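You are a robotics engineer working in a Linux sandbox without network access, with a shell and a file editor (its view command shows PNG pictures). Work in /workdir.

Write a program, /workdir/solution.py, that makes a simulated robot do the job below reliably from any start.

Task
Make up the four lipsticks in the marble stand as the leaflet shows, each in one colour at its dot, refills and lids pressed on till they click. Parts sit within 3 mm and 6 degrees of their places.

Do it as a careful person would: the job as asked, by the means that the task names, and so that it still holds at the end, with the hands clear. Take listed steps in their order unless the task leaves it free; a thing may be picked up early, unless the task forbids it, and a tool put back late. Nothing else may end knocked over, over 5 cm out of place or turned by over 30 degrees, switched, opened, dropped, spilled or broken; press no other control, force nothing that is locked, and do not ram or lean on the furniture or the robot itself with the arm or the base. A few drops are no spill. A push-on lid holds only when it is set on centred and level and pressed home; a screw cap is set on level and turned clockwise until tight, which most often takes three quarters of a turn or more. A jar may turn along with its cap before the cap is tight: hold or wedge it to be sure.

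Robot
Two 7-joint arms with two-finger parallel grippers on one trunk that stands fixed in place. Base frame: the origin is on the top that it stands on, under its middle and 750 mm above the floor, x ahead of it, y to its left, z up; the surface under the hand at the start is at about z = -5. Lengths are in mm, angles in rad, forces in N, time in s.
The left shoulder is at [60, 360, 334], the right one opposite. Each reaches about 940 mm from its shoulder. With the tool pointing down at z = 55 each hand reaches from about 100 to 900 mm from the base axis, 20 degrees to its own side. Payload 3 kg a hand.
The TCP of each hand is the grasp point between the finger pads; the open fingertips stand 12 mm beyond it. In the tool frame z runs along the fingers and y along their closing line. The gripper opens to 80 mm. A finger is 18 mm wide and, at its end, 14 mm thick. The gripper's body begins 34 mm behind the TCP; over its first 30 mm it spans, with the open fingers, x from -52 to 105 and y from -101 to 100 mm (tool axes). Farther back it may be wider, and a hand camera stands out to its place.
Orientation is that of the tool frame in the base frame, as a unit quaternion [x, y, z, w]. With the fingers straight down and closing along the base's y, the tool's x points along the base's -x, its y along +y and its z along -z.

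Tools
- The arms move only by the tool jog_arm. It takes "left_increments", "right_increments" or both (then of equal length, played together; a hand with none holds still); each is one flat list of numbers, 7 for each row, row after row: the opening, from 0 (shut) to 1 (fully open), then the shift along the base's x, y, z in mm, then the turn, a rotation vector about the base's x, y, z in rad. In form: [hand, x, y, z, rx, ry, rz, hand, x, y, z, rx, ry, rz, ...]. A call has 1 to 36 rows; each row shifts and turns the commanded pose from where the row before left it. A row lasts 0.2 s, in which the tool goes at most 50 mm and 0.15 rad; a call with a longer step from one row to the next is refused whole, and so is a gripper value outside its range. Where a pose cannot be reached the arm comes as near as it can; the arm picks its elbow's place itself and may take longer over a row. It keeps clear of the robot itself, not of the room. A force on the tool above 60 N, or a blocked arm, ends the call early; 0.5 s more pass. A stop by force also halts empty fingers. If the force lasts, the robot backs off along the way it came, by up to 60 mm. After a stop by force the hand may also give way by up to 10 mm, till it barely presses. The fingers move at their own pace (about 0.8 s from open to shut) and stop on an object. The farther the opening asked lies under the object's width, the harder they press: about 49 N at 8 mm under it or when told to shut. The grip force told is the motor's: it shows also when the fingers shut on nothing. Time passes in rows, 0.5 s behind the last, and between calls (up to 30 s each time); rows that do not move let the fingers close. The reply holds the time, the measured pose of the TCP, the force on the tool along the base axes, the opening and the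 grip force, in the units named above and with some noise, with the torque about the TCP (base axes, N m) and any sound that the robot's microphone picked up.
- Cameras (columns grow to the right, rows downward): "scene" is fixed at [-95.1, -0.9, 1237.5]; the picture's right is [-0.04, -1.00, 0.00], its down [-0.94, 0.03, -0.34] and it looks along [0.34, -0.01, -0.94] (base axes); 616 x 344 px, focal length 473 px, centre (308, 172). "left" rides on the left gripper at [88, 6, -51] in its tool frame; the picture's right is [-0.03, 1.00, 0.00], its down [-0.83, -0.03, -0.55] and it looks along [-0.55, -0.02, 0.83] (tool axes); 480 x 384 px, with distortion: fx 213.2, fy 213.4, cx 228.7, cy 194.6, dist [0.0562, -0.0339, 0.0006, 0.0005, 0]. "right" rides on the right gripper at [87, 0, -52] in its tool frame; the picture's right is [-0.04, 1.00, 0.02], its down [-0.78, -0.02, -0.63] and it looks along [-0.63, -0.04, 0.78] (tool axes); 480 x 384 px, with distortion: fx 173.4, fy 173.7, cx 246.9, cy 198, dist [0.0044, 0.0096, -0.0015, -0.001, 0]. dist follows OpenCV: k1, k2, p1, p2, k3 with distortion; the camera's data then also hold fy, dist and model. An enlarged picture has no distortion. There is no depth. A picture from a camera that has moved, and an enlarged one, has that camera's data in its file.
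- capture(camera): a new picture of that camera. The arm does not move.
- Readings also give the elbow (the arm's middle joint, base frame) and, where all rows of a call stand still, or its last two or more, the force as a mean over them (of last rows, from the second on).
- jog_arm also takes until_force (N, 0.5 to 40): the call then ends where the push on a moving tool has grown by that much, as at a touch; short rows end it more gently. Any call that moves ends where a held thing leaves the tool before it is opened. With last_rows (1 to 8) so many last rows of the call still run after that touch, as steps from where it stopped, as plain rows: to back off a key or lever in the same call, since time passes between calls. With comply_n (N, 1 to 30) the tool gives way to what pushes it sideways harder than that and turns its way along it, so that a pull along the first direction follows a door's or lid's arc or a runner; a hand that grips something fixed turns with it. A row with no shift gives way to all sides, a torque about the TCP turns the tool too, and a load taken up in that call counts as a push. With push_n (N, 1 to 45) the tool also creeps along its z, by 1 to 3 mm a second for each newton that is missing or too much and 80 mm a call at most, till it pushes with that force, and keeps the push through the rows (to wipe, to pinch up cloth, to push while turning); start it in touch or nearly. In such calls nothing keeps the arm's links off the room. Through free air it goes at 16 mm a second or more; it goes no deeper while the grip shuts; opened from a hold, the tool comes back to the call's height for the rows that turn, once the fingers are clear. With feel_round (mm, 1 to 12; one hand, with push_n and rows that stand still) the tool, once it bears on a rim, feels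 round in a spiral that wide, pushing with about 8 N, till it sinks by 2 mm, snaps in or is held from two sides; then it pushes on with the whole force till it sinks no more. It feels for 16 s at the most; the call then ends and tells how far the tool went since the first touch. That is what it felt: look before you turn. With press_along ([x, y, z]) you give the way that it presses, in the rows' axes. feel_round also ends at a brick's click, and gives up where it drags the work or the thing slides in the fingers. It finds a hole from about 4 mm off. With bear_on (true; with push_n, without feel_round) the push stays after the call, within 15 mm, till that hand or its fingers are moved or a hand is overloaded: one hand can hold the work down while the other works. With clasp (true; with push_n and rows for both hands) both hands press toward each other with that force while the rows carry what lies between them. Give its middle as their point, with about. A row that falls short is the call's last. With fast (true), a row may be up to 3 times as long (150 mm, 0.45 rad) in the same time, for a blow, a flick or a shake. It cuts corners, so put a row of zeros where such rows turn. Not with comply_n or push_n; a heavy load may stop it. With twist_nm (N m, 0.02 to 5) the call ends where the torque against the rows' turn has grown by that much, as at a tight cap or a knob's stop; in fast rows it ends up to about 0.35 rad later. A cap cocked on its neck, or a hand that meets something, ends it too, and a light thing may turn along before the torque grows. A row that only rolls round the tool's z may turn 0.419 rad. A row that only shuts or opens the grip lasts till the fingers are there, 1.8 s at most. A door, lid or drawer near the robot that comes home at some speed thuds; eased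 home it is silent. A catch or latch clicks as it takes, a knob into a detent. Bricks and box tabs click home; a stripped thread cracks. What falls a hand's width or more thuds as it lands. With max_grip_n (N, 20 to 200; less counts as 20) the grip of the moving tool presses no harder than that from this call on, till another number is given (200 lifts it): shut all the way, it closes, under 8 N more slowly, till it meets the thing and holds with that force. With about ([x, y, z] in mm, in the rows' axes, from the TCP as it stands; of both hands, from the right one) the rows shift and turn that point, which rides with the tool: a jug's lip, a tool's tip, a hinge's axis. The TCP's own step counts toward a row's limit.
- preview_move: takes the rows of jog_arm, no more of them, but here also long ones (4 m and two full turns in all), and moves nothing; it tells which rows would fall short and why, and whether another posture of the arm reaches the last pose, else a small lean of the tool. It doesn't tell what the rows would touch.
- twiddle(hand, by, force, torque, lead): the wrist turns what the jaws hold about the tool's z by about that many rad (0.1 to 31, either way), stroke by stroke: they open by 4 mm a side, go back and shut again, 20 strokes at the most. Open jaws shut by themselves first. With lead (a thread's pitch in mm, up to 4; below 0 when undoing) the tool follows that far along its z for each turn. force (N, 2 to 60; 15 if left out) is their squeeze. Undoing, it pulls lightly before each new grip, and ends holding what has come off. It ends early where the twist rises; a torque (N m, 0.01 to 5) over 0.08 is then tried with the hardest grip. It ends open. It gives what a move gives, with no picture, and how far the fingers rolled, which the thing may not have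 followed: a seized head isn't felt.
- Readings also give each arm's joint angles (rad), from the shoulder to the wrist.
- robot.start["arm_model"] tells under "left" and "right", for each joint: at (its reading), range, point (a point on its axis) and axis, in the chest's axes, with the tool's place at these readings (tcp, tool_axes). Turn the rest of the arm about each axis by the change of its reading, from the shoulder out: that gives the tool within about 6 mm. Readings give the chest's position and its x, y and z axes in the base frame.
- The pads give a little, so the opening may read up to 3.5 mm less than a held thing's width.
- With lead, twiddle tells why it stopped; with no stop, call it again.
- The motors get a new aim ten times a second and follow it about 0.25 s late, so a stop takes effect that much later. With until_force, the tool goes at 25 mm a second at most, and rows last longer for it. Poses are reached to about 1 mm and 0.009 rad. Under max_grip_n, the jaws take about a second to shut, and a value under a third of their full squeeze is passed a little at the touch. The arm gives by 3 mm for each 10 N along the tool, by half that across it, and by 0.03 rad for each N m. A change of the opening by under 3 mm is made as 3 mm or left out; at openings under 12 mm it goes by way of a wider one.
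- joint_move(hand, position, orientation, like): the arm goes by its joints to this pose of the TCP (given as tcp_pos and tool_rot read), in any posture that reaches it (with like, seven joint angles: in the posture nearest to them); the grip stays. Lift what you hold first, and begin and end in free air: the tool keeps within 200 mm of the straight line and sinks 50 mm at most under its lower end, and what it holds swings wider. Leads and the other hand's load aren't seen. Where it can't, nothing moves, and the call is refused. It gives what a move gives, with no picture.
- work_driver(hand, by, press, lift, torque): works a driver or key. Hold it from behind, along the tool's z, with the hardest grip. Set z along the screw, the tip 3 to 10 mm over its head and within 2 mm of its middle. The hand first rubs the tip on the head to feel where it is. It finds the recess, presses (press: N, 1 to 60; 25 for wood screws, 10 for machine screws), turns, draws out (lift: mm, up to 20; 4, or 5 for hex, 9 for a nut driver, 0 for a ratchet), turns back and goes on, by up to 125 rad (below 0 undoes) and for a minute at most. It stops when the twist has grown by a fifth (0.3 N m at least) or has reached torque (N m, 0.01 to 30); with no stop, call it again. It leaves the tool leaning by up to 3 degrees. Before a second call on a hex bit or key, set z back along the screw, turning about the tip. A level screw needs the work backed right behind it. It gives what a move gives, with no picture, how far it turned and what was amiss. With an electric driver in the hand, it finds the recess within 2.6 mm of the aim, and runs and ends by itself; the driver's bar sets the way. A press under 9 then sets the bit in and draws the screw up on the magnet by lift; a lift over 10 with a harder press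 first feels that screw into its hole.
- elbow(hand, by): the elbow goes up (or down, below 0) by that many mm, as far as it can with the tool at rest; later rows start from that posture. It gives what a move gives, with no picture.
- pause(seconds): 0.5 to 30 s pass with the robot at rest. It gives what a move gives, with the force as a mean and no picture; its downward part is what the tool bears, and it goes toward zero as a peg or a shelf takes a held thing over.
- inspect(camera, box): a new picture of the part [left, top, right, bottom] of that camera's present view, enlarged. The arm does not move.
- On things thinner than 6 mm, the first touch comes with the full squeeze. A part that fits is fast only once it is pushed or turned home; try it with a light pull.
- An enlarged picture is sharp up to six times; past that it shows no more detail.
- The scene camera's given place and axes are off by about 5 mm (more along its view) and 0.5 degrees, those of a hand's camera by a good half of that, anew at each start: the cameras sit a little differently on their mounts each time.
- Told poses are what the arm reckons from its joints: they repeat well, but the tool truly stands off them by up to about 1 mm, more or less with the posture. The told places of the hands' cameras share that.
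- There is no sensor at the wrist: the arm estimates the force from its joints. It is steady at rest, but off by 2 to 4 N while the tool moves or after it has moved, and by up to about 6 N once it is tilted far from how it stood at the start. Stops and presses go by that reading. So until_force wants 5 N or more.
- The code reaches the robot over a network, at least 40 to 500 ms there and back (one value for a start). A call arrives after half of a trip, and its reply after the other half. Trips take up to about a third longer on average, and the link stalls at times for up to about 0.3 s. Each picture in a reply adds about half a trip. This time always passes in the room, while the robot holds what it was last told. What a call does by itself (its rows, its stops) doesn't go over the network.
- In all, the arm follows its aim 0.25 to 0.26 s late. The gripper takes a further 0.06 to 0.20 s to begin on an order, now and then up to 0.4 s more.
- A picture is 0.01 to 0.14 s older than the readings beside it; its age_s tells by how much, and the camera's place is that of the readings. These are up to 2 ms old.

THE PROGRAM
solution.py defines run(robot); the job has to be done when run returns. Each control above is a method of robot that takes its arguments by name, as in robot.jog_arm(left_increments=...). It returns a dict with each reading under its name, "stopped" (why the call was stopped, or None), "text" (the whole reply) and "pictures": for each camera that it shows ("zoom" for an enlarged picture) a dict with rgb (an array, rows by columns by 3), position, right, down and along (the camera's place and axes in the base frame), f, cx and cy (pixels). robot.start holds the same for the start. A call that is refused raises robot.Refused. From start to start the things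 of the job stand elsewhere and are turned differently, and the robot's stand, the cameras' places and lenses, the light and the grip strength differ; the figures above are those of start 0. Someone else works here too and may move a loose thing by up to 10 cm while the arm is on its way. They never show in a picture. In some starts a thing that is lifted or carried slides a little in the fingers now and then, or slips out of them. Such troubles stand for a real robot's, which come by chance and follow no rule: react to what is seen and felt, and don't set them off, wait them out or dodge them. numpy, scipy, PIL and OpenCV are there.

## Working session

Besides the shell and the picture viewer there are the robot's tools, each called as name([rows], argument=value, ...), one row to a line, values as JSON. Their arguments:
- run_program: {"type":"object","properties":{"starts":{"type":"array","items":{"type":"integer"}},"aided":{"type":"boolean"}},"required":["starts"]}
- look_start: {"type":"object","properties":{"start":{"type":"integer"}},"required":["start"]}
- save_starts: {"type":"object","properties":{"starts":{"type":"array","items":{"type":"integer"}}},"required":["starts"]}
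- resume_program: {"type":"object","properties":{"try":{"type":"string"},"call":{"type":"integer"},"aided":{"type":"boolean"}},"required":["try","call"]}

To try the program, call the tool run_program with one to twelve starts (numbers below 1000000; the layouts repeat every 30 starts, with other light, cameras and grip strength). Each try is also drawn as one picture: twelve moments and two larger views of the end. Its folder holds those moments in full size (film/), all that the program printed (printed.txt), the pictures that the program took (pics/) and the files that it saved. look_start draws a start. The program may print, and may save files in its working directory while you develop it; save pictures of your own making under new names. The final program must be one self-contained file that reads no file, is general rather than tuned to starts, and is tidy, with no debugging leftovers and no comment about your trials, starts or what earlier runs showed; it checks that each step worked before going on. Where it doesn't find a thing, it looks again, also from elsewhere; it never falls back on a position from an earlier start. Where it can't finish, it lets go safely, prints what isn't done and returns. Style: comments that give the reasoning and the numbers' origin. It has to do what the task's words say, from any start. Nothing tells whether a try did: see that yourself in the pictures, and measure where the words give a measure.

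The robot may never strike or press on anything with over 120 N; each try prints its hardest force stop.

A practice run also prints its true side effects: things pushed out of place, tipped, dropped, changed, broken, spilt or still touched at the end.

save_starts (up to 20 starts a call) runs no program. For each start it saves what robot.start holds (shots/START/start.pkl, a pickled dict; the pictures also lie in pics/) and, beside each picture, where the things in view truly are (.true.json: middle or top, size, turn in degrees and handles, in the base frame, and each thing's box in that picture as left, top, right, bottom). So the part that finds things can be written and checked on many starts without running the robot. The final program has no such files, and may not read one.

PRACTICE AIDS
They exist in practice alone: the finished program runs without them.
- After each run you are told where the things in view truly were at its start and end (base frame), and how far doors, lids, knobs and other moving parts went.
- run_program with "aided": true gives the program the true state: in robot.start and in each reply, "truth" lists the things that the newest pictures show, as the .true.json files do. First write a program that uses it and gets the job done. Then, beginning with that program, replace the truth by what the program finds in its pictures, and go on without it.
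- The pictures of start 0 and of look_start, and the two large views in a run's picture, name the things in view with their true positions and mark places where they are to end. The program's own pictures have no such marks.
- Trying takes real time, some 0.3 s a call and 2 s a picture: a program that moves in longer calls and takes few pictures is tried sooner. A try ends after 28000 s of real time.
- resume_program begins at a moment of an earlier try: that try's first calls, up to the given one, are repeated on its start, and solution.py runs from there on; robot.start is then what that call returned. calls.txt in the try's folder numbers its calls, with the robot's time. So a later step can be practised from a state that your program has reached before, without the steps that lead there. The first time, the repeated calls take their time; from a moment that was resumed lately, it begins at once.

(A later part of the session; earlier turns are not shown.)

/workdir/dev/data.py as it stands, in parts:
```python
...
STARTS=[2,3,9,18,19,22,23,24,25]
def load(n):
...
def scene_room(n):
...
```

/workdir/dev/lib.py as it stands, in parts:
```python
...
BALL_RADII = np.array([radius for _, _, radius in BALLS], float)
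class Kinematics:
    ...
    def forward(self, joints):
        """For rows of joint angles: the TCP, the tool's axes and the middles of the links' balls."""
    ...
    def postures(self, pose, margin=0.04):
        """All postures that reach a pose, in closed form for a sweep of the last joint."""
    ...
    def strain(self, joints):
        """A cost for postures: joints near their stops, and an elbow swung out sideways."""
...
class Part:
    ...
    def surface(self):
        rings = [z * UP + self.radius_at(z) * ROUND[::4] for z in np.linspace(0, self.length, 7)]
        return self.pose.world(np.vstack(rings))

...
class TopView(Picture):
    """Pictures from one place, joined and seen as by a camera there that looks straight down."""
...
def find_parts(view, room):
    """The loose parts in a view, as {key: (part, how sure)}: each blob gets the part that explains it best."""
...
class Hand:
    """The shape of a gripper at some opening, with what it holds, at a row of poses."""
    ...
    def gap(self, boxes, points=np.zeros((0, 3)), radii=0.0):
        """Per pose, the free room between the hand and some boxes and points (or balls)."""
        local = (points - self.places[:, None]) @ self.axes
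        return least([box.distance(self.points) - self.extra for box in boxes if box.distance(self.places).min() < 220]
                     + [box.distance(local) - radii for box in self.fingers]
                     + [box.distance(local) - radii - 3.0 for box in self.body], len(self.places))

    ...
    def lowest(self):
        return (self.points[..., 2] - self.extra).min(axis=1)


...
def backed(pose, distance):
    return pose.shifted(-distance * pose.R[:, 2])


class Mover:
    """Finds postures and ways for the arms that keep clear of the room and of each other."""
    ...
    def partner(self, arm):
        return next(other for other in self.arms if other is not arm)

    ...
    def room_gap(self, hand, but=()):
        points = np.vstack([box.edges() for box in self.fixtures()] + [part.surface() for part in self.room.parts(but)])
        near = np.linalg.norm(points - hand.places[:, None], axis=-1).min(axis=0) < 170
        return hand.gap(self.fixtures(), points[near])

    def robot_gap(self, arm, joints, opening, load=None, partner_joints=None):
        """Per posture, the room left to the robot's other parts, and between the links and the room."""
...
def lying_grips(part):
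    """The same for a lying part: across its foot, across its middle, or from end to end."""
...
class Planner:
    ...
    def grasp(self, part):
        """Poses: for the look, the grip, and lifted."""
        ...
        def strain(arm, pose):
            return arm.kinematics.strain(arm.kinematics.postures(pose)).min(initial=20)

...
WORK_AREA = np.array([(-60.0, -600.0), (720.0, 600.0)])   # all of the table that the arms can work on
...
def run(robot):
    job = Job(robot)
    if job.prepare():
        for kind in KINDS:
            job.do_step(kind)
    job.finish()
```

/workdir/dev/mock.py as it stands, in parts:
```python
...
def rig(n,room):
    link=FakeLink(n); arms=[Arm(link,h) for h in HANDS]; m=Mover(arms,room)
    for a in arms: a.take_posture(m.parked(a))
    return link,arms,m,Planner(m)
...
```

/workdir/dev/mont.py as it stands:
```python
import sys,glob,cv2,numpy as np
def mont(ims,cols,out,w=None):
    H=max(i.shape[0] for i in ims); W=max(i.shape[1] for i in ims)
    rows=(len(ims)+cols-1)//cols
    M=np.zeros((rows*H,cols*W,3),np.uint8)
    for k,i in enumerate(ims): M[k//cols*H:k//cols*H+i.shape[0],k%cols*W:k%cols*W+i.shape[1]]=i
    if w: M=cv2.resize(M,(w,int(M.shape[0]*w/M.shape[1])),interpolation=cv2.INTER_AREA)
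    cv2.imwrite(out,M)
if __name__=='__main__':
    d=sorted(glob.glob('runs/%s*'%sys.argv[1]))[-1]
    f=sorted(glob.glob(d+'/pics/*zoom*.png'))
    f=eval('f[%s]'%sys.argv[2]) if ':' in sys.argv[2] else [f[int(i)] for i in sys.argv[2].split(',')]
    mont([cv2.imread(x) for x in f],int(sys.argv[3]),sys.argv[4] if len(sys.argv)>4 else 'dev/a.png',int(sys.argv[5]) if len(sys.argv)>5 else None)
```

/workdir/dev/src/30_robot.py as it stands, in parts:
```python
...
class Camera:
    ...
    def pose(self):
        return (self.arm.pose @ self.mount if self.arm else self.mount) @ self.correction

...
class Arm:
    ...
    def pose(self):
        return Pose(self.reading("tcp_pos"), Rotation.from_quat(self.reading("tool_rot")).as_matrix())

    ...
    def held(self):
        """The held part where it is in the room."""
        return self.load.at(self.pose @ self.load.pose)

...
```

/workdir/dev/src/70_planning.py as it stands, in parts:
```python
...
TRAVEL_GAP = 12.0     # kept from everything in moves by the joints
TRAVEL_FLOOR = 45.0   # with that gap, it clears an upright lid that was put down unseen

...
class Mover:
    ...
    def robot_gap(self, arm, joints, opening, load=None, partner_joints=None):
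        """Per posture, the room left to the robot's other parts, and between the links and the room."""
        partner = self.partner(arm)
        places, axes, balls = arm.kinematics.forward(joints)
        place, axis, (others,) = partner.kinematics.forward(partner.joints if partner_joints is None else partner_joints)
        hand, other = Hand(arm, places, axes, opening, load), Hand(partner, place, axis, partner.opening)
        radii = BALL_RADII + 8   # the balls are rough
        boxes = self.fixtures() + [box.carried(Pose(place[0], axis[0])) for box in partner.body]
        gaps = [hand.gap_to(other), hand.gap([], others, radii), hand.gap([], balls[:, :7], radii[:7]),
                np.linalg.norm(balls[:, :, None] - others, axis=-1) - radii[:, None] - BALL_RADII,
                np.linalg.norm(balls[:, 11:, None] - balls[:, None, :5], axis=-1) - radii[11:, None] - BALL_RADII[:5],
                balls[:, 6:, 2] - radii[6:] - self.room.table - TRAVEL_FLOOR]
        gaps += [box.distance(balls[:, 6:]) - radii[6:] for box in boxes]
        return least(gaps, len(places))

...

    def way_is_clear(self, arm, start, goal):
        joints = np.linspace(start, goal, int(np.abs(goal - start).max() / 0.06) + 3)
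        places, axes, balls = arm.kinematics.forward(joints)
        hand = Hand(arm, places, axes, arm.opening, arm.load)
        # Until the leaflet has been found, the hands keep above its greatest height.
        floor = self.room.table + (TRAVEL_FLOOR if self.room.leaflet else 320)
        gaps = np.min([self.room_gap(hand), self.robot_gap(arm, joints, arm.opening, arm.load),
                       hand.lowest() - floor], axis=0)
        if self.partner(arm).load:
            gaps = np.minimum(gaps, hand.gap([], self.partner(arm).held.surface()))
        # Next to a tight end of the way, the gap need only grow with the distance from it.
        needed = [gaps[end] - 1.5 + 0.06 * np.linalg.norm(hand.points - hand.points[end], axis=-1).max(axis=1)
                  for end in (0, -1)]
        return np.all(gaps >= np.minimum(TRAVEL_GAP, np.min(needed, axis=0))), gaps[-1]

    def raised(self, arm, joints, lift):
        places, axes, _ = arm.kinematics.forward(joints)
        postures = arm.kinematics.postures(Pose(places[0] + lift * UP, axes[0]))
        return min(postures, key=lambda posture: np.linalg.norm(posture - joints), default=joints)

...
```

```bash
cd /workdir/dev && cat src/60_finding.py data.py mock.py dbg.py show.py
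```

```text
# ------------------------------------------------------------ finding things


class TopView(Picture):
    """Pictures from one place, joined and seen as by a camera there that looks straight down."""

    def __init__(self, pictures, low, high, z, cell):
        eye = pictures[0].pose.p
        rows, columns = np.int32((np.array(high) - low)[:2] / cell)
        super().__init__(np.zeros((rows, columns, 3), np.float32), (eye[2] - z) / cell,
                         np.array([high[1] - eye[1], high[0] - eye[0]]) / cell, Pose(eye, frame(-UP, [0, -1, 0])))
        self.cell, self.valid = cell, np.zeros((rows, columns), bool)
        self.grid = np.stack(np.meshgrid(np.arange(columns), np.arange(rows)), axis=-1)
        places = self.on_level(self.grid, z)
        for picture in pictures:
            seen, rgb = self.mask(picture.shows, z), picture.sample(picture.project(places))
            shared = seen & self.valid
            if shared.sum() > 100:   # each picture has its own exposure
                rgb *= np.median((self.rgb[shared] + 1) / (rgb[shared] + 1))
            self.rgb[seen], self.valid[seen] = rgb[seen], True
        if self.valid.any():
            self.rgb[~self.valid] = np.median(self.rgb[self.valid][::7], axis=0)
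        self.value = self.rgb.max(axis=-1)
        self.level = np.median(self.value[::4, ::4])
        stride = int(10 / cell)
        self.table_light = cv2.resize(ndimage.percentile_filter(self.value[::stride, ::stride], 45, 21), (columns, rows)) + 1
        self.like = likeness(self.rgb, self.table_light)

    def mask(self, test, z):
        """A test of places on the level z, for all pixels (worked out for every third)."""
        coarse = test(self.on_level(self.grid[::3, ::3] + 1, z))
        return np.kron(coarse, np.ones((3, 3), bool))[:self.size[1], :self.size[0]]

    def blobs(self, mask, least, most):
        """Patches with an area (mm^2) between the bounds, the largest first, each as its pixels."""
        labels = ndimage.label(mask)[0]
        patches = [np.argwhere(labels[window] == k + 1)[:, ::-1] + [window[1].start, window[0].start]
                   for k, window in enumerate(ndimage.find_objects(labels))]
        return sorted((p for p in patches if least < len(p) * self.cell ** 2 < most), key=len, reverse=True)


def find_stand(view, room):
    """Any two coloured dots at a multiple of the pitch suggest a stand; its other dots and its holes confirm it."""
    known = room.stand
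    top = known.pose.p[2] if known else room.table + Stand.SIZE[2]
    tinted = view.like[..., :4].sum(axis=-1)
    spots = [view.on_level(blob.mean(axis=0), top) for blob in view.blobs(tinted > 0.3, 50, 330)]
    guesses = []
    for (a, b), (i, j) in itertools.product(itertools.permutations(spots, 2), itertools.combinations(range(4), 2)):
        scale = np.linalg.norm(b - a) / (Stand.DOTS[j, 0] - Stand.DOTS[i, 0])
        if not 0.85 < scale < 1.15:
            continue
        axes = frame(UP, b - a)
        pose = Pose((a + b) / 2 - axes @ (Stand.DOTS[i] + Stand.DOTS[j]) * scale / 2, axes)
        if known:   # its size then tells its distance
            pose.p, scale = view.pose.p + (pose.p - view.pose.p) * known.scale / scale, known.scale
        dots, holes, marble = (view.sample(view.project(pose.world((centres[:, None] + radius * ROUND) * scale)))
                               for centres, radius in ((Stand.DOTS, 5), (Stand.HOLES, 6), (Stand.HOLES, 19)))
        like = likeness(dots, view.level).mean(axis=1)
        colours = known.colours if known else max(itertools.permutations(range(4)),
                                                  key=lambda order: like[range(4), order].sum())
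        # Whether it is empty or filled, a hole is darker than the marble in its green.
        darker = ramp(holes[..., 1].mean(axis=1) / np.percentile(marble[..., 1], 70), 0.95, 0.6)
        guesses.append((like[range(4), colours].sum() + darker.sum(), Stand(pose, scale, colours)))
    for score, stand in sorted(guesses, key=lambda guess: -guess[0])[:3]:
        stand, support = fit(stand, view, (9, 9, 9, 0, 0, 0.05), 3.0, [stand.seat(*key) for key in room.seated])
        if score > (4.5 if known else 6.4) and support > 0.3:
            return stand
    return None


def find_leaflet(view, room):
    """The leaflet's foot is the nearest sharp, straight line that is much longer than stand or rack."""
    light = np.log(view.value + 10)
    yaws, across, ahead = np.radians(np.arange(-30, 30, 0.3)), np.arange(-480.0, 480, 4), np.arange(250.0, 700)
    flat = np.stack(np.meshgrid(ahead, across, [room.table + 3], indexing="ij"), axis=-1)[:, :, 0]
    sharpness = np.abs(ndimage.gaussian_filter(light, (0.8, 1.5), order=(1, 0))) / view.cell
    sharpness[~ndimage.binary_erosion(view.valid, iterations=4)] = 0
    lined = np.array([cv2.remap(sharpness, np.float32(view.project(flat @ turn(UP * yaw).T)), None, cv2.INTER_LINEAR)
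                      for yaw in yaws])
    lined = ramp(ndimage.maximum_filter1d(lined, 3, axis=1), 0.02, 0.05)
    share = ndimage.uniform_filter1d(lined, 90, axis=2, mode="constant")   # over 360 mm
    at_yaw, at_ahead, at_across = np.nonzero(share > max(0.93 * share.max(), 0.7))
    if not len(at_yaw):
        return None
    middles = ahead[at_ahead] * np.cos(yaws[at_yaw]) - across[at_across] * np.sin(yaws[at_yaw])
    k = int(np.median(at_yaw[middles < middles.min() + 40]))
    row = at_ahead[at_yaw == k].min() + 2
    # The printed frame runs along just above the foot; with it, the line's ends stand out from things beside it.
    along = np.minimum(lined[k, row - 2:row + 3].max(axis=0), lined[k, row + 6:row + 18].max(axis=0))
    gain = np.cumsum(along - 0.5)
    first, last = np.unravel_index(np.argmax(np.triu(gain - gain[:, None])), (len(gain),) * 2)
    foot = turn(UP * yaws[k]) @ [ahead[row], (across[first] + across[last]) / 2 + 2, room.table + 3]
    return Leaflet(Pose(foot, turn(UP * (yaws[k] - np.pi / 2))), across[last] - across[first] + 4)


def table_in(view, room):
    """The pixels that show the table, and neither the leaflet's drawings nor the room beyond."""
    blank = 30.0   # the leaflet has no drawings up to this height
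    return view.valid & view.mask(
        lambda places: (room.tabletop().distance(places) < blank) & ~room.leaflet.box.hides(view.pose.p, places),
        room.table + blank)


def find_rack(view, room):
    """The rack is the dark block of its size: its outline is tried at all places and turns."""
    scale = room.stand.scale
    near = room.rack.pose.p if room.rack else room.leaflet.foot.world([0, -60, 0])
    near = np.array([*near[:2], room.table + Rack.SIZE[2] * scale / 2])
    light = np.log(view.value + 10)
    slopes = np.dstack([ndimage.gaussian_filter(light, 0.7 / view.cell, order=order) for order in ((0, 1), (1, 0))])
    # All sharp edges count alike, and the soft ones of shadows not at all.
    slopes = unit(slopes) * ramp(np.linalg.norm(slopes, axis=-1, keepdims=True) / view.cell, 0.03, 0.07)
    slopes[~view.valid | view.mask(lambda places: np.linalg.norm(places - near, axis=-1) > 400, near[2])] = 0
    stride, half = round(1.6 / view.cell), 100
    slopes = np.float32(cv2.GaussianBlur(slopes, (0, 0), 2.5 / view.cell))[::stride, ::stride]
    slopes = np.pad(slopes, ((half, half), (half, half), (0, 0)))
    guesses = []
    for yaw in np.radians(np.arange(0, 180, 2.5)):
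        rack = Rack(Pose(near, turn(UP * yaw)), scale)
        points, normals, _ = rack.outline(view)
        offsets = np.round((view.project(rack.pose.world(points)) - view.project(near)) / stride)
        kernel = np.zeros((2 * half + 1, 2 * half + 1, 2), np.float32)
        kernel[tuple(np.int32(np.clip(offsets + half, 0, 2 * half)).T[::-1])] = normals
        _, score, _, at = cv2.minMaxLoc(cv2.matchTemplate(slopes, kernel, cv2.TM_CCORR))
        guesses.append((score, rack.at(Pose(view.on_level(np.array(at) * stride, near[2]), rack.pose.R))))
    score, rack = max(guesses, key=lambda guess: guess[0])
    rack, support = fit(rack, view, (5, 5, 0, 0, 0, 0.05), 7.0, [room.stand.box])
    return rack if support > 0.4 else None


def resting_ways(place, room):
    """How a part may rest near a place: (kind, axis, height of its middle, sunk, hole or None, odds)."""
    scale, stand = room.stand.scale, room.stand
    floors = [(room.table, 1.0)] + [(thing.box.pose.p[2] + thing.box.half[2], 0.9) for thing in (stand, room.rack)
                                    if thing and thing.box.distance(place) < 40]
    for kind in KINDS:
        part = Part(kind, 0, None, scale)
        for floor, odds in floors:
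            yield kind, UP, floor + part.length / 2, 0.0, None, odds
            if kind != "refill":
                yield kind, -UP, floor + part.length / 2, 0.0, None, odds * 0.95
            for axis in ROUND:
                yield kind, axis, floor + part.radius, 0.0, None, odds
        holes = [(stand.seat(kind, colour).pose.p, stand.pose.p[2] + SEATS["lid"] * scale * (kind != "case"))
                 for colour in range(4) if (kind, colour) not in room.seated
                 and (kind == "case" or ("case", colour) in room.seated)]
        if kind == "refill" and room.rack:
            holes += [(foot, room.table + Rack.SIZE[2] * scale) for foot in room.rack.pose.world(Rack.FLOORS * scale)]
        for foot, rim in holes:
            if np.linalg.norm(foot - place) < 130:
                yield kind, UP, foot[2] + part.length / 2, rim - foot[2], foot, 1.05


def explain(view, evidence, colour, blob, room):
    """The parts that could make a coloured blob, as (score, share of the best possible score, part, sunk)."""
    half, play = int(85 / view.cell), int(18 / view.cell)
    spot = blob.mean(axis=0)
    corner = np.int32(spot) - half
    windows = {look: cv2.getRectSubPix(evidence[colour if look == TINT else look], (2 * (half + play) + 1,) * 2,
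                                       tuple(np.float64(corner + half))) for look in (TINT, GOLD, BLACK)}
    blocks = [thing.box for thing in (room.stand, room.rack, room.leaflet) if thing]
    guesses = []
    for kind, axis, z, sunk, hole, odds in resting_ways(view.on_level(spot, room.table + 25), room):
        part = Part(kind, colour, None, room.stand.scale)
        tint_at = part.length * (0.82 if kind == "refill" else 0.5)
        foot = view.on_level(spot, z + axis[2] * (tint_at - part.length / 2)) - axis * tint_at
        part.pose = Pose(foot, frame_about(axis))
        canvas = part.paint(view, corner, (2 * half + 1,) * 2, sunk)
        x, y, width, height = cv2.boundingRect(np.uint8(canvas >= 0))
        canvas = np.where(canvas == PLAIN, TINT, canvas)[y:y + height, x:x + width]
        scores = sum(cv2.matchTemplate(window[y:y + height + 2 * play, x:x + width + 2 * play],
                                       np.float32(canvas == look), cv2.TM_CCORR) for look, window in windows.items())
        _, score, _, at = cv2.minMaxLoc(scores)
        part.pose = part.pose.shifted(view.on_level(spot + at - play, z) - view.on_level(spot, z))
        if hole is not None:
            possible = np.linalg.norm(part.pose.p - hole) < 9
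        else:
            under = part.middle - UP * (part.length / 2 if axis[2] else part.radius)
            possible = (min(box.distance(under + 6 * UP) for box in blocks) > 0
                        and min(under[2] - room.table, *(box.distance(under) for box in blocks)) < 2)
        if possible and not room.leaflet.box.hides(view.pose.p, part.middle, -2.0):
            guesses.append((score * odds, score / np.isin(canvas, (TINT, GOLD)).sum(), part, sunk))
    return sorted(guesses, key=lambda guess: -guess[0])


def find_parts(view, room):
    """The loose parts in a view, as {key: (part, how sure)}: each blob gets the part that explains it best."""
    stand, eye = room.stand, view.pose.p
    ignored = ~table_in(view, room)
    known = np.zeros(view.valid.shape, np.uint8)
    for part in room.seated_parts():
        known |= part.paint(view, (0, 0), known.shape, stand.pose.p[2] - part.pose.p[2]) >= 0
    for spot in Stand.DOTS:
        cv2.fillConvexPoly(known, np.int32(view.project(stand.pose.world((spot + Stand.DOT_RADIUS * ROUND) * stand.scale))), 1)
    fringe = cv2.getStructuringElement(cv2.MORPH_ELLIPSE, (2 * int(2.5 / view.cell) + 1,) * 2)
    ignored |= cv2.dilate(known, fringe) > 0

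    # A pixel speaks for a look that it is like and against one that it is not. Glints may
    # be gold, and where stand or rack are seen, they may be hiding the rest of a part.
    tinted, glint = view.like[..., :4].sum(axis=-1), ramp(view.value / view.table_light, 1.1, 1.35)
    evidence = [1.3 * view.like[..., colour] + 0.4 * tinted - 0.7 for colour in range(4)]
    evidence.append(np.minimum(1.7 * view.like[..., GOLD] + 0.8 * glint * (1 - tinted) - 0.7, 1))
    evidence.append(0.8 * view.like[..., BLACK] - 0.3)
    for block in filter(None, (stand, room.rack)):
        covered = view.mask(lambda places: block.box.hides(eye, places), room.table)
        evidence[BLACK][covered] = 0
        for plane in evidence:
            plane[covered] = np.maximum(plane[covered], -0.15)

    found = {}
    blobs = [(colour, blob) for colour in range(4) for blob in view.blobs(
        ndimage.binary_opening((view.like[..., colour] > 0.5) & ~ignored, iterations=int(1.2 / view.cell)), 22, 9000)]
    while blobs:
        blobs.sort(key=lambda entry: len(entry[1]))
        colour, blob = blobs.pop()
        for plane in evidence:
            plane[ignored] = -0.1
        guesses = [guess for guess in explain(view, evidence, colour, blob, room) if guess[1] > 0.25]
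        rivals = []
        for score, share, part, sunk in guesses:
            if score > 0.8 * guesses[0][0] and len(rivals) < 5 and not any(
                    part.kind == rival.kind and part.axis @ rival.axis > 0.8 for _, _, rival, _ in rivals):
                part, support = fit(part, view, (3, 3, 0, 0, 0, 0.1), 3.0, room.blocks() + room.seated_parts())
                rivals.append((score / guesses[0][0] + 0.7 * support, share + support, part, sunk))
        if not rivals:
            continue
        _, sureness, part, sunk = max(rivals, key=lambda rival: rival[0])
        if sureness < 0.85:
            continue
        if sureness > found.get(part.key, (None, 0))[1]:
            found[part.key] = part, sureness
        ignored |= cv2.dilate(np.uint8(part.paint(view, (0, 0), known.shape, sunk) >= 0), fringe) > 0
        blobs = [(c, b[~ignored[b[:, 1], b[:, 0]]]) for c, b in blobs + [(colour, blob)]]
        blobs = [(c, b) for c, b in blobs if 22 < len(b) * view.cell ** 2 and len(b) < len(blob)]
    return found
import sys,glob,pickle,os
os.system('cd /workdir && cat dev/src/*.py > dev/lib.py')
sys.path.insert(0,'/workdir/dev')
from lib import *
from mont import mont
STARTS=[2,3,9,18,19,22,23,24,25]
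def load(n):
    d=pickle.load(open(sorted(glob.glob('/workdir/runs/01[23]_start%d/data.pkl'%n))[-1],'rb'))
    for p in d['pics']:
        tool=None if p['tool'] is None else Pose(*p['tool'])
        bl=[] if tool is None else [b.carried(tool) for b in finger_boxes(p['opening'])+[Box.between((-25,-102,-55),(25,102,-34))]]
        p['pic']=Picture(np.float32(p['rgb']),p['f'],p['centre'],Pose(p['p'],p['R']),tool,bl)
    d['get']=lambda n:[t for t in d['truth'] if t['name'].endswith(n)]
    d['tag']=lambda tag,cam=None:[p['pic'] for p in d['pics'] if p['tag']==tag and cam in(None,p['cam'])]
    return d
def bgr(rgb): return np.clip(rgb,0,255).astype(np.uint8)[...,::-1].copy()
def true_stand(d):
    S=d['get']('stand')[0]; c=np.array(S['centre']); c[2]=S['foot_top_z'][1]
    return Stand(Pose(c,frame(UP,heading(np.radians(S['yaw'])))),S['size'][0]/220,range(4))
def balance(d):
    S=true_stand(d); u,v=np.meshgrid(np.arange(-90,90,2.),np.arange(-22,22,2.)); M=S.pose.world(np.stack([u,v,0*u],-1))
    for cam in('scene','left','right'):
        ps=d['tag']('tile') if cam=='scene' else d['tag']('wide',cam)
        m=np.median(np.vstack([p.sample(p.project(M))[p.shows(M)] for p in ps]),axis=0)
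        for p in d['pics']:
            if p['cam']==cam: p['pic'].rgb*=np.float32(m.mean()/m)
    return d
def overlay(p,thing,reach=0.8,screens=(),k=1,im=None):
    e=Edges(p,thing,reach,screens)
    if im is None: im=cv2.resize(bgr(p.rgb),None,fx=k,fy=k,interpolation=cv2.INTER_CUBIC)
    for q,f,w,m in zip(p.project(thing.pose.world(e.points)),e.pixels,e.weights,e.misses(thing.pose)):
        cv2.circle(im,tuple(int(round(v*16)) for v in (q+.5)*k-.5),20,(0,255,0) if w>.3 and abs(m)<.6 else (255,0,0),-1,cv2.LINE_AA,4)
    return im
def calibrated(n,verbose=False):
    d=balance(load(n)); S=true_stand(d); views=[]
    for cam in HANDS:
        for p in d['tag']('cal',cam):
            s,q=fit(S,p,(5,5,5,.005,.005,.03),7)
            if q>.65: views.append((cam,p,s))
    C,T=calibrate(views,S,np.mean(list(d['touch'].values()))-12.4)
    if verbose:
        print(n,'stand',T.pose.p-S.pose.p,'scale %.4f %.4f'%(T.scale,S.scale))
        for h in HANDS:
            r=[]
            for hand,picture,seen in views:
                if hand!=h: continue
                holes = Stand.HOLES[picture.shows(seen.pose.world(Stand.HOLES * seen.scale), 40)]
                r.append((picture.pose@C[h]).world(picture.pose.local(seen.pose.world(holes * seen.scale)) * T.scale / seen.scale)-T.pose.world(holes*T.scale))
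            r=np.vstack(r); print('   ',h,C[h].p,np.degrees(turn_between(np.eye(3),C[h].R)),'rms',r.std(0),'max',abs(r).max(0))
    for p in d['pics']:
        if p['cam'] in C: p['pic'].pose=p['pic'].pose@C[p['cam']]
    d['stand']=T; d['table']=T.pose.p[2]-24*T.scale
    return d
np.set_printoptions(precision=2,suppress=True,linewidth=170)
def correct_scene(pics,seen,true):
    pts=np.vstack([Stand.HOLES,Stand.DOTS]); told=pics[0].pose
    rays=unit(told.local(seen.pose.world(pts*seen.scale)))
    def misses(x):
        local=(told@Pose(x[:3],turn(x[3:]))).local(true.pose.world(pts*true.scale))
        return np.r_[np.cross(local,rays).ravel()/0.3,x/[5,5,10,.009,.009,.009]]
    x=least_squares(misses,np.zeros(6),x_scale='jac').x; return Pose(x[:3],turn(x[3:]))
def compare(d,found):
    out=[]
    for t in d['get']('case')+d['get']('k refill')+d['get']('lid'):
        m=[(np.linalg.norm(p.middle-t['centre']),p,q) for p,q in found.values()]; m=min(m,key=lambda a:a[0]) if m else (99,)
        if m[0]>20: out.append('MISS:'+t['name'][9:]); continue
        e,p,q=m; ok=t['name'].endswith(p.kind) and abs(np.degrees(angle_between(p.axis,UP))-t['tilt'])<30
        out.append(('' if ok else 'WRONG:')+'%s%d:%.0f/%.1f'%(p.kind[0],p.colour,e,q))
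    return ' '.join(out)+' n=%d'%len(found)
PAL=np.array([[255,0,0],[255,130,0],[255,120,220],[120,0,255],[200,255,0],[60,60,60],[0,0,0]],float)
def scene_room(n):
    d=calibrated(n); room=Room(); T=d['tag']('tile'); S=d['stand']
    s=find_stand(TopView(T,S.pose.p[:2]-160,S.pose.p[:2]+160,5,.8),room); C=correct_scene(T,s,S)
    for p in T: p.pose=p.pose@C
    room.stand=S; room.table=d['table']; L=d['get']('leaflet')[0]; R=turn(UP*np.radians(L['yaw'])); c=np.array(L['centre']); c[2]=room.table+3
    room.leaflet=Leaflet(Pose(c-R[:,1]*(L['size'][1]/2+3),R),L['size'][0]); r=d['get']('rack')[0]
    room.rack=Rack(Pose([*r['centre'][:2],room.table+10*S.scale],turn(UP*np.radians(r['yaw']))),S.scale)
    return d,room,T
from data import *
class FakeLink:
    def __init__(s,n): s.start=pickle.load(open(f'/workdir/shots/{n%30}/start.pkl','rb')); s.readings=dict(s.start); s.sounds=[]; s.n=0
    def call(s,c,**k):
        if c=='capture': return s.start
        if c=='joint_move':
            h=k['hand']; s.n+=1; s.readings.update({h+'_tcp_pos':k['position'],h+'_tool_rot':k['orientation'],h+'_joint angles':k['like']})
        return dict(stopped=None,text='')
def rig(n,room):
    link=FakeLink(n); arms=[Arm(link,h) for h in HANDS]; m=Mover(arms,room)
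    for a in arms: a.take_posture(m.parked(a))
    return link,arms,m,Planner(m)
def put(arm,pose):
    Q=arm.kinematics.postures(pose); arm.take_posture(Q[np.argmin(np.linalg.norm(Q-arm.joints,axis=1))])
if __name__=='__main__':
  import time
  for n in [int(a) for a in sys.argv[1:]] or STARTS:
    d,room,T=scene_room(n); room.loose={k:p for k,(p,_) in find_parts(TopView(T,*WORK_AREA,room.table+10,.8),room).items()}
    link,arms,m,pl=rig(n,room); job=object.__new__(Job); job.room=room; job.planner=pl; job.setbacks=collections.Counter(); out=[]; t0=time.time()
    for kind in KINDS:
        while (keys:=[k for k in room.loose if k[0]==kind]):
            key=job.next_part(keys); part=room.loose[key]; o=pl.grasp(part)
            if not o: out.append(f'NOGRASP {part}'); del room.loose[key]; continue
            a=o.arm; link.readings[a.hand+'_opening']=o.opening; m.go(o); del room.loose[key]
            a.load=part.at(o.poses[1].inverse()@part.pose); a.load_width=link.readings[a.hand+'_opening']=o.width; put(a,o.poses[-1]); s=f'{kind[0]}{key[1]}{a.hand[0].upper()}{o.cost:.1f}'+('E' if o.squeeze<200 else '')
            if not held_by_top(a.load):
                h=pl.handover(a)
                if not h:
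                    f=pl.free_place(a); m.go(f); room.loose[key]=a.load.at(f.poses[1]@a.load.pose); a.load=None; out.append(s+'>down'); 
                    if len(out)>20: break
                    continue
                b=m.partner(a); link.readings[b.hand+'_opening']=36; m.travel(a,h[0]); m.travel(b,h[1]); put(b,backed(b.pose,-HOVER)); b.load=a.held.at(b.pose.inverse()@a.held.pose); a.load=None; s+='h%d'%a.pose.p[2]; put(a,backed(a.pose,40)); a=b
            i=pl.insertion(a,a.load); m.go(i); a.load=None; room.seated.add(key); put(a,i.poses[2].shifted(60*UP)); out.append(s+'/%.1f'%i.cost)
        room.seated|={(kind,c) for c in range(4)}
    print(n,*out,'moves',link.n,'%.0fs'%(time.time()-t0))


# ---- development logging (not part of the final program)
import pickle, time, traceback
_LOG = open('log.txt', 'w', buffering=1); _PICS = []; _J = {}; _N = [0]
np.set_printoptions(precision=1, suppress=True, linewidth=200)
def _log(*a): print(*a, file=_LOG)
_call = Link.call
def _c(self, control, **k):
    _N[0] += 1
    try: r = _call(self, control, **k)
    except Setback as e: _log('   #%d REFUSED' % _N[0], e); raise
    h = k.get('hand') or next((x[:-11] for x in k if x.endswith('_increments')), None)
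    if h:
        extra = [l[:150] for l in r['text'].splitlines() if l.startswith('heard') or 'reach' in l or 'short' in l]
        dq = ' dq %.2f' % np.abs(np.array(r[h + '_joint angles']) - k['like']).max() if 'like' in k else ''
        _log('   #%d %.0fs %s %s' % (_N[0], r['clock'], control[:3], h[0]), np.array(r[h + '_tcp_pos']), 'F', np.array(r[h + '_force']), 'o', r[h + '_opening'], dq, (r['stopped'] or '')[:70], *extra)
    return r
Link.call = _c
_take = Camera.take
def _t(self, *a, **k):
    p = _take(self, *a, **k); p.fits = []; p.number = len(_PICS); p.cam = self.name; p.call = _N[0]
    room = _J['job'].room; p.room = pickle.dumps(_plain(room)); _PICS.append(p); return p
Camera.take = _t
def _plain(o):
    if isinstance(o, (Pose, Box, Part, Stand, Rack, Leaflet, Room, Picture)):
        return {'__c': type(o).__name__, **{k: _plain(np.uint8(np.clip(v, 0, 255)) if k == 'rgb' else v) for k, v in vars(o).items()}}
    if isinstance(o, (list, tuple)): return type(o)(_plain(v) for v in o)
    if isinstance(o, dict): return {k: _plain(v) for k, v in o.items()}
    return o
_fit = fit
def fit(thing, picture, slack, reach=4.0, screens=(), axes=np.eye(3)):
    r = _fit(thing, picture, slack, reach, screens, axes)
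    if hasattr(picture, 'fits'):
        picture.fits.append((r[0], list(screens), thing))
        _log('  fit pic%d' % picture.number, thing if isinstance(thing, Part) else type(thing).__name__, 'sup %.2f' % r[1], 'd', (r[0].middle - thing.middle) @ axes, 'rot', np.degrees(turn_between(thing.pose.R, r[0].pose.R)) @ axes)
    return r
def _wrap(cls, name):
    f = getattr(cls, name)
    def g(self, *a, **k):
        t = time.process_time(); show = lambda v: v.hand if isinstance(v, Arm) else str(v)[:60] if isinstance(v, (Part, tuple, Setback, np.ndarray, set)) else ''
        if cls is not Planner: _log(name.upper() if cls is Job else ' ' + name, *map(show, a))
        r = f(self, *a, **k)
        if cls is Planner: _log('  plan', name, *map(show, a), '->', 'none' if r is None else '%s cost %.1f w %.1f o %.1f z %s x %s' % (r.arm.hand, r.cost, r.width, r.opening, r.poses[0].R[:, 2], r.poses[0].R[:, 0]) if isinstance(r, Option) else 'ok', '%.1fs' % (time.process_time() - t))
        if name == 'note_parts': _log('    ', '; '.join('%s %s %s' % (p, p.middle.round().astype(int), p.axis) for p in map(self.room.loose.get, r) if p))
        return r
    setattr(cls, name, g)
for _n in 'pick put_down hand_over insert recover make_room press'.split(): _wrap(Job, _n)
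for _n in 'note_parts survey look_round look_closely see_seat sits_home touch_stand'.split(): _wrap(Eyes, _n)
for _n in 'grasp handover free_place view'.split(): _wrap(Planner, _n)
_init = Job.__init__
def _i(self, robot): _J['job'] = self; _init(self, robot)
Job.__init__ = _i
_run = run
def run(robot):
    try: _run(robot)
    except Exception: _log(traceback.format_exc()); raise
    finally: pickle.dump(_plain(_PICS), open('looks.pkl', 'wb'))
from data import *
import lib
def revive(o):
    if isinstance(o,dict) and '__c' in o:
        x=object.__new__(getattr(lib,o['__c'])); x.__dict__.update({k:np.float32(v) if k=='rgb' else revive(v) for k,v in o.items() if k!='__c'}); return x
    if isinstance(o,(list,tuple)): return type(o)(revive(v) for v in o)
    if isinstance(o,dict): return {k:revive(v) for k,v in o.items()}
    return o
def looks(run):
    P=revive(pickle.load(open(sorted(glob.glob('/workdir/runs/%s/looks.pkl'%run))[-1],'rb')))
    for p in P: p.room=revive(pickle.loads(p.room))
    return P
def draw(p):
    im=bgr(p.rgb); last={}
    for t,s,_ in p.fits: last[str(t) if isinstance(t,Part) else type(t)]=(t,s)
    for t,s in last.values(): im=overlay(p,t,screens=s,im=im)
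    cv2.putText(im,str(p.number),(5,25),0,.8,(0,255,255),2); return im
if __name__=='__main__':
    P=looks(sys.argv[1]); ids=[int(i) for i in sys.argv[2].split(',')]; c=min(len(ids),4)
    mont([draw(P[i]) for i in ids],c,'/workdir/dev/a.png',int(sys.argv[3]) if len(sys.argv)>3 else 360*c)
```

```bash
cd /workdir/dev && sed -i 's/C,T=calibrate(/C,T,_=calibrate(/' data.py && time python3 mock.py 3 9 2>&1 | tail -30
```

```text
Traceback (most recent call last):
  File "/workdir/dev/mock.py", line 32, in <module>
    b=m.partner(a); link.readings[b.hand+'_opening']=36; m.travel(a,h[0]); m.travel(b,h[1]); put(b,backed(b.pose,-HOVER)); b.load=a.held.at(b.pose.inverse()@a.held.pose); a.load=None; s+='h%d'%a.pose.p[2]; put(a,backed(a.pose,40)); a=b
                                                         ~~~~~~~~^^^^^^^^
  File "/workdir/dev/lib.py", line 1178, in travel
    raise Setback(f"the {arm.hand} arm finds no clear way")
lib.Setback: the left arm finds no clear way
real	3m44.702s
user	3m44.616s
sys	0m0.368s
```

```bash
cd /workdir/dev && cat > mkrooms.py <<'EOF'
from data import *
R={}
for n in STARTS:
    d,room,T=scene_room(n); room.loose={k:p for k,(p,_) in find_parts(TopView(T,*WORK_AREA,room.table+10,.8),room).items()}; R[n]=room
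pickle.dump(R,open('rooms.pkl','wb'))
EOF
time python3 mkrooms.py; cat > p1.py <<'EOF'
from mock import *
import cProfile,pstats,time
room=pickle.load(open('rooms.pkl','rb'))[3]
link,arms,m,pl=rig(3,room)
def f():
    for k,p in room.loose.items():
        t=time.time(); o=pl.grasp(p); print(p,p.middle,p.axis,o and (o.arm.hand,round(o.cost,1)),'%.1fs'%(time.time()-t))
cProfile.run('f()','/tmp/prof'); pstats.Stats('/tmp/prof').sort_stats('cumtime').print_stats(22)
EOF
python3 p1.py | cut -c1-150; nproc; env | grep -i -E 'thread|omp'
```

```text
pink lid [383.46 343.59   9.66] [-0.82 -0.57  0.  ] ('right', np.float64(0.8)) 0.1s
red lid [ 380.27 -225.27    9.66] [0.96 0.28 0.  ] ('left', np.float64(0.2)) 0.1s
orange lid [247.65 423.53   9.66] [0.9  0.43 0.  ] ('left', np.float64(7.1)) 1.0s
purple lid [366.19 -58.59   9.66] [ 0.29 -0.96  0.  ] ('left', np.float64(0.2)) 0.1s
orange refill [448.46  16.     7.16] [-0.96 -0.29  0.  ] ('right', np.float64(1.1)) 0.2s
pink refill [407.3  277.58   7.16] [-0.13  0.99  0.  ] ('right', np.float64(0.3)) 0.1s
red refill [429.88 155.26   7.16] [0.95 0.31 0.  ] ('right', np.float64(0.2)) 0.1s
purple case [422.29 -73.46  15.66] [0. 0. 1.] ('left', np.float64(4.1)) 3.2s
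purple refill [479.03 140.19  31.08] [0. 0. 1.] ('left', np.float64(4.1)) 2.0s
orange case [264.21 101.39  15.66] [0. 0. 1.] ('right', np.float64(4.2)) 3.5s
red case [314.78 283.42  15.66] [0. 0. 1.] ('right', np.float64(4.2)) 2.8s
Tue Jan  5 00:17:21 2027    /tmp/prof

         10166300 function calls (10166234 primitive calls) in 13.311 seconds

   Ordered by: cumulative time
   List reduced from 248 to 22 due to restriction <22>

   ncalls  tottime  percall  cumtime  percall filename:lineno(function)
        1    0.000    0.000   13.311   13.311 {built-in method builtins.exec}
        1    0.000    0.000   13.310   13.310 <string>:1(<module>)
        1    0.000    0.000   13.310   13.310 /workdir/dev/p1.py:5(f)
       11    0.011    0.001   13.306    1.210 /workdir/dev/lib.py:1336(grasp)
       11    0.032    0.003   13.122    1.193 /workdir/dev/lib.py:1197(choose)
      822    0.342    0.000    6.108    0.007 /workdir/dev/lib.py:1122(reach)
     4260    0.155    0.000    4.418    0.001 /workdir/dev/lib.py:1058(gap)
    84728    0.818    0.000    4.242    0.000 /workdir/dev/lib.py:109(distance)
     1249    0.070    0.000    4.086    0.003 /workdir/dev/lib.py:1102(room_gap)
   408899    3.608    0.000    3.608    0.000 {method 'reduce' of 'numpy.ufunc' objects}
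     1077    0.015    0.000    3.605    0.003 /workdir/dev/lib.py:1065(gap_to)
      967    0.079    0.000    3.074    0.003 /workdir/dev/lib.py:1107(robot_gap)
      645    0.014    0.000    2.654    0.004 /workdir/dev/lib.py:1340(sequel)
    22095    0.303    0.000    2.401    0.000 /workdir/dev/lib.py:114(edges)
       55    0.007    0.000    2.136    0.039 /workdir/dev/lib.py:1357(handover_rolls)
     3310    0.585    0.000    2.054    0.001 /workdir/dev/lib.py:171(postures)
    89927    0.032    0.000    1.827    0.000 {method 'max' of 'numpy.ndarray' objects}
    13142    0.339    0.000    1.055    0.000 /workdir/dev/lib.py:525(surface)


2
real	0m48.711s
user	0m47.976s
sys	0m1.743s
```

```bash
cd /workdir/dev && cat > why.py <<'EOF'
from data import *
def why(m,arm,goal):
    start=arm.joints; print('start',start,'\ngoal ',goal,'\npartner',m.partner(arm).joints,m.partner(arm).pose.p,'z',m.partner(arm).pose.R[:,2],'x',m.partner(arm).pose.R[:,0])
    joints=np.linspace(start,goal,int(np.abs(goal-start).max()/0.06)+3); places,axes,balls=arm.kinematics.forward(joints); hand=Hand(arm,places,axes,arm.opening,arm.load)
    print('goal pose',places[-1],'z',axes[-1][:,2],'x',axes[-1][:,0])
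    np.set_printoptions(precision=0)
    print('room',m.room_gap(hand)); print('robot',m.robot_gap(arm,joints,arm.opening,arm.load)); print('floor',hand.lowest()-m.room.table-45)
    if m.partner(arm).load: print('load',hand.gap([],m.partner(arm).held.surface()))
    np.set_printoptions(precision=2)
_t=Mover.travel
def t(m,arm,goal):
    try: _t(m,arm,goal)
    except Setback: why(m,arm,goal); raise
Mover.travel=t
EOF
sed -i '1s/.*/from why import */' mock.py; V=1 timeout 400 python3 mock.py 3 2>&1 | grep -v '^ *[~^]*$'| cut -c1-200
```

```text
c1R0.3/0.0 7 1s
c3R0.2/0.2 11 2s
c0R0.3/0.2 15 2s
r0R0.0h145/1.5 27 4s
r1R1.1h138/0.8 43 6s
r2R0.3h145/0.4 59 7s
r3L0.2/0.3 63 8s
l3R1.2h148/0.3 78 9s
l2R0.8h153/0.4 96 12s
l0L0.2h153/0.2 109 14s
start [ 1.71  1.25 -1.52  2.99  1.27  1.54 -0.77] 
goal  [ 0.73  0.11 -0.02  2.58  1.    0.16 -1.33] 
partner [ 0.13 -0.57 -0.03  2.14 -0.01  1.57  0.11] [ 430. -324.  520.] z [ 0. -0. -1.] x [-1. -0. -0.]
goal pose [452.69  83.38 143.65] z [ 0.18 -0.33 -0.93] x [-0.45  0.81 -0.37]
room [ 98.  87.  76.  65.  56.  49.  42.  38.  38.  42.  45.  49.  53.  37.  22.  12.   8.   6.  -5. -20. -17. -13.  -7.  15.  35.  41.  63.]
robot [  8.  15.  15.  15.  11.   8.   6.   5.   5.   6.   8.  12.   7.   5.   5.   7.  11.  18.  27.  39.  53.  69.  89. 110. 133. 158. 167.]
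floor [ 31.  19.   7.  -4. -15. -26. -36. -47. -56. -65. -72. -79. -84. -87. -89. -90. -89. -85. -79. -69. -56. -41. -23.  -1.  23.  51.  82.]
Traceback (most recent call last):
  File "/workdir/dev/mock.py", line 33, in <module>
    b=m.partner(a); link.readings[b.hand+'_opening']=36; m.travel(a,h[0]); m.travel(b,h[1]); put(b,backed(b.pose,-HOVER)); b.load=a.held.at(b.pose.inverse()@a.held.pose); a.load=None; s+='h%d'%a.pose.
  File "/workdir/dev/why.py", line 12, in t
    try: _t(m,arm,goal)
  File "/workdir/dev/lib.py", line 1178, in travel
    raise Setback(f"the {arm.hand} arm finds no clear way")
lib.Setback: the left arm finds no clear way
```

```bash
cd /workdir/dev && cat > p2.py <<'EOF'
from mock import *
room=pickle.load(open('rooms.pkl','rb'))[3]
link,arms,m,pl=rig(3,room)
p=room.loose['lid',1]; a=arms[1]
for pose,w,c,sq in sorted(lying_grips(p),key=lambda g:g[2])[:14]:
    out=[]
    for P in (backed(pose,60),pose):
        Q=a.kinematics.postures(P)
        if len(Q):
            s=a.kinematics.strain(Q); k=np.argmin(s); out.append((round(s[k],1),Q[k],m.robot_gap(a,Q[k:k+1],40)))
    print(round(c,1),pose.R[:,2],*out)
EOF
python3 p2.py | sed 's/np.float64//g;s/array//g'
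```

```text
0.0 [ 0.  0. -1.] ((0.7), ([ 1.33,  1.22,  0.04,  0.78, -0.04,  1.14,  0.91]), ([-36.31])) ((2.5), ([ 1.33,  1.4 ,  0.04,  0.61, -0.05,  1.14,  0.91]), ([-44.84]))
0.3 [ 0.  0. -1.] ((0.7), ([ 1.36,  1.22, -0.02,  0.78,  0.02,  1.14, -2.25]), ([-39.65])) ((2.5), ([ 1.36,  1.4 , -0.03,  0.61,  0.03,  1.14, -2.25]), ([-46.3]))
0.8 [-0.19 -0.09 -0.98]
0.8 [ 0.19  0.09 -0.98] ((0.0), ([ 1.41,  1.04, -0.03,  1.15, -0.2 ,  0.84,  1.07]), ([-56.74])) ((0.0), ([ 1.39,  1.2 , -0.01,  1.01, -0.22,  0.82,  1.07]), ([-61.51]))
1.1 [ 0.19  0.09 -0.98] ((0.0), ([ 1.38,  1.04,  0.02,  1.15, -0.24,  0.84, -2.05]), ([-41.61])) ((0.0), ([ 1.36,  1.2 ,  0.03,  1.  , -0.27,  0.83, -2.05]), ([-59.09]))
1.1 [-0.19 -0.09 -0.98]
1.2 [-0.05  0.11 -0.99] ((0.0), ([1.32, 1.06, 0.02, 1.08, 0.08, 0.9 , 0.83]), ([-22.39])) ((0.0), ([1.33, 1.22, 0.01, 0.95, 0.09, 0.88, 0.83]), ([-35.7]))
1.2 [ 0.05 -0.11 -0.99]
1.5 [-0.05  0.11 -0.99] ((0.0), ([ 1.34,  1.06, -0.02,  1.08,  0.12,  0.9 , -2.33]), ([-25.54])) ((0.0), ([ 1.35,  1.22, -0.03,  0.95,  0.13,  0.88, -2.33]), ([-37.2]))
1.5 [ 0.05 -0.11 -0.99]
1.7 [-0.37 -0.18 -0.91]
1.7 [ 0.37  0.18 -0.91] ((0.0), ([ 1.41,  0.97,  0.01,  1.32, -0.58,  0.69,  1.39]), ([-69.57])) ((0.0), ([ 1.41,  1.14, -0.02,  1.16, -0.54,  0.66,  1.35]), ([-66.99]))
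2.0 [ 0.37  0.18 -0.91] ((0.0), ([ 1.44,  0.97, -0.02,  1.33, -0.54,  0.68, -1.77]), ([-39.25])) ((0.0), ([ 1.38,  1.14,  0.02,  1.16, -0.59,  0.68, -1.77]), ([-38.15]))
2.0 [-0.37 -0.18 -0.91]
```

```bash
cd /workdir/dev && python3 - <<'EOF'
s=open('src/70_planning.py').read()
old=s[s.index("    def way_is_clear"):s.index("    def raised")]
new='''    def way_is_clear(self, arm, start, goal):
        joints = np.linspace(start, goal, int(np.abs(goal - start).max() / 0.06) + 3)
        places, axes, balls = arm.kinematics.forward(joints)
        hand = Hand(arm, places, axes, arm.opening, arm.load)
        # Until the leaflet has been found, the hands keep above its greatest height.
        floor = self.room.table + (TRAVEL_FLOOR if self.room.leaflet else 320)
        gaps = np.min([self.room_gap(hand), self.robot_gap(arm, joints, arm.opening, arm.load) + LINK_GAP,
                       hand.lowest() - floor], axis=0)
        if self.partner(arm).load:
            gaps = np.minimum(gaps, hand.gap([], self.partner(arm).held.surface()))
        # Next to a tight end of the way, the gap need only grow with the distance from it.
        needed = [gaps[end] - 1.5 + 0.06 * np.linalg.norm(hand.points - hand.points[end], axis=-1).max(axis=1)
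                  for end in (0, -1)]
        return np.all(gaps >= np.minimum(TRAVEL_GAP, np.min(needed, axis=0))), gaps[-1]

'''
s=s.replace(old,new)
s=s.replace("TRAVEL_FLOOR = 45.0 ","LINK_GAP = 8.0        # always kept between the robot's parts, whose shapes are known only roughly\nTRAVEL_FLOOR = 45.0 ")
s=s.replace("radii = BALL_RADII + 8   # the balls are rough","radii = BALL_RADII + LINK_GAP")
open('src/70_planning.py','w').write(s)
EOF
V=1 timeout 400 python3 mock.py 3 2>&1 | grep -v '^ *[~^]*$'| cut -c1-200 | tail -12
```

```text
goal pose [452.69  83.38 143.65] z [ 0.18 -0.33 -0.93] x [-0.45  0.81 -0.37]
room [ 98.  87.  76.  65.  56.  49.  42.  38.  38.  42.  45.  49.  53.  37.  22.  12.   8.   6.  -5. -20. -17. -13.  -7.  15.  35.  41.  63.]
robot [  8.  15.  15.  15.  11.   8.   6.   5.   5.   6.   8.  12.   7.   5.   5.   7.  11.  18.  27.  39.  53.  69.  89. 110. 133. 158. 167.]
floor [ 31.  19.   7.  -4. -15. -26. -36. -47. -56. -65. -72. -79. -84. -87. -89. -90. -89. -85. -79. -69. -56. -41. -23.  -1.  23.  51.  82.]
Traceback (most recent call last):
  File "/workdir/dev/mock.py", line 33, in <module>
    b=m.partner(a); link.readings[b.hand+'_opening']=36; m.travel(a,h[0]); m.travel(b,h[1]); put(b,backed(b.pose,-HOVER)); b.load=a.held.at(b.pose.inverse()@a.held.pose); a.load=None; s+='h%d'%a.pose.
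  File "/workdir/dev/why.py", line 12, in t
    try: _t(m,arm,goal)
  File "/workdir/dev/lib.py", line 1179, in travel
    raise Setback(f"the {arm.hand} arm finds no clear way")
lib.Setback: the left arm finds no clear way
```

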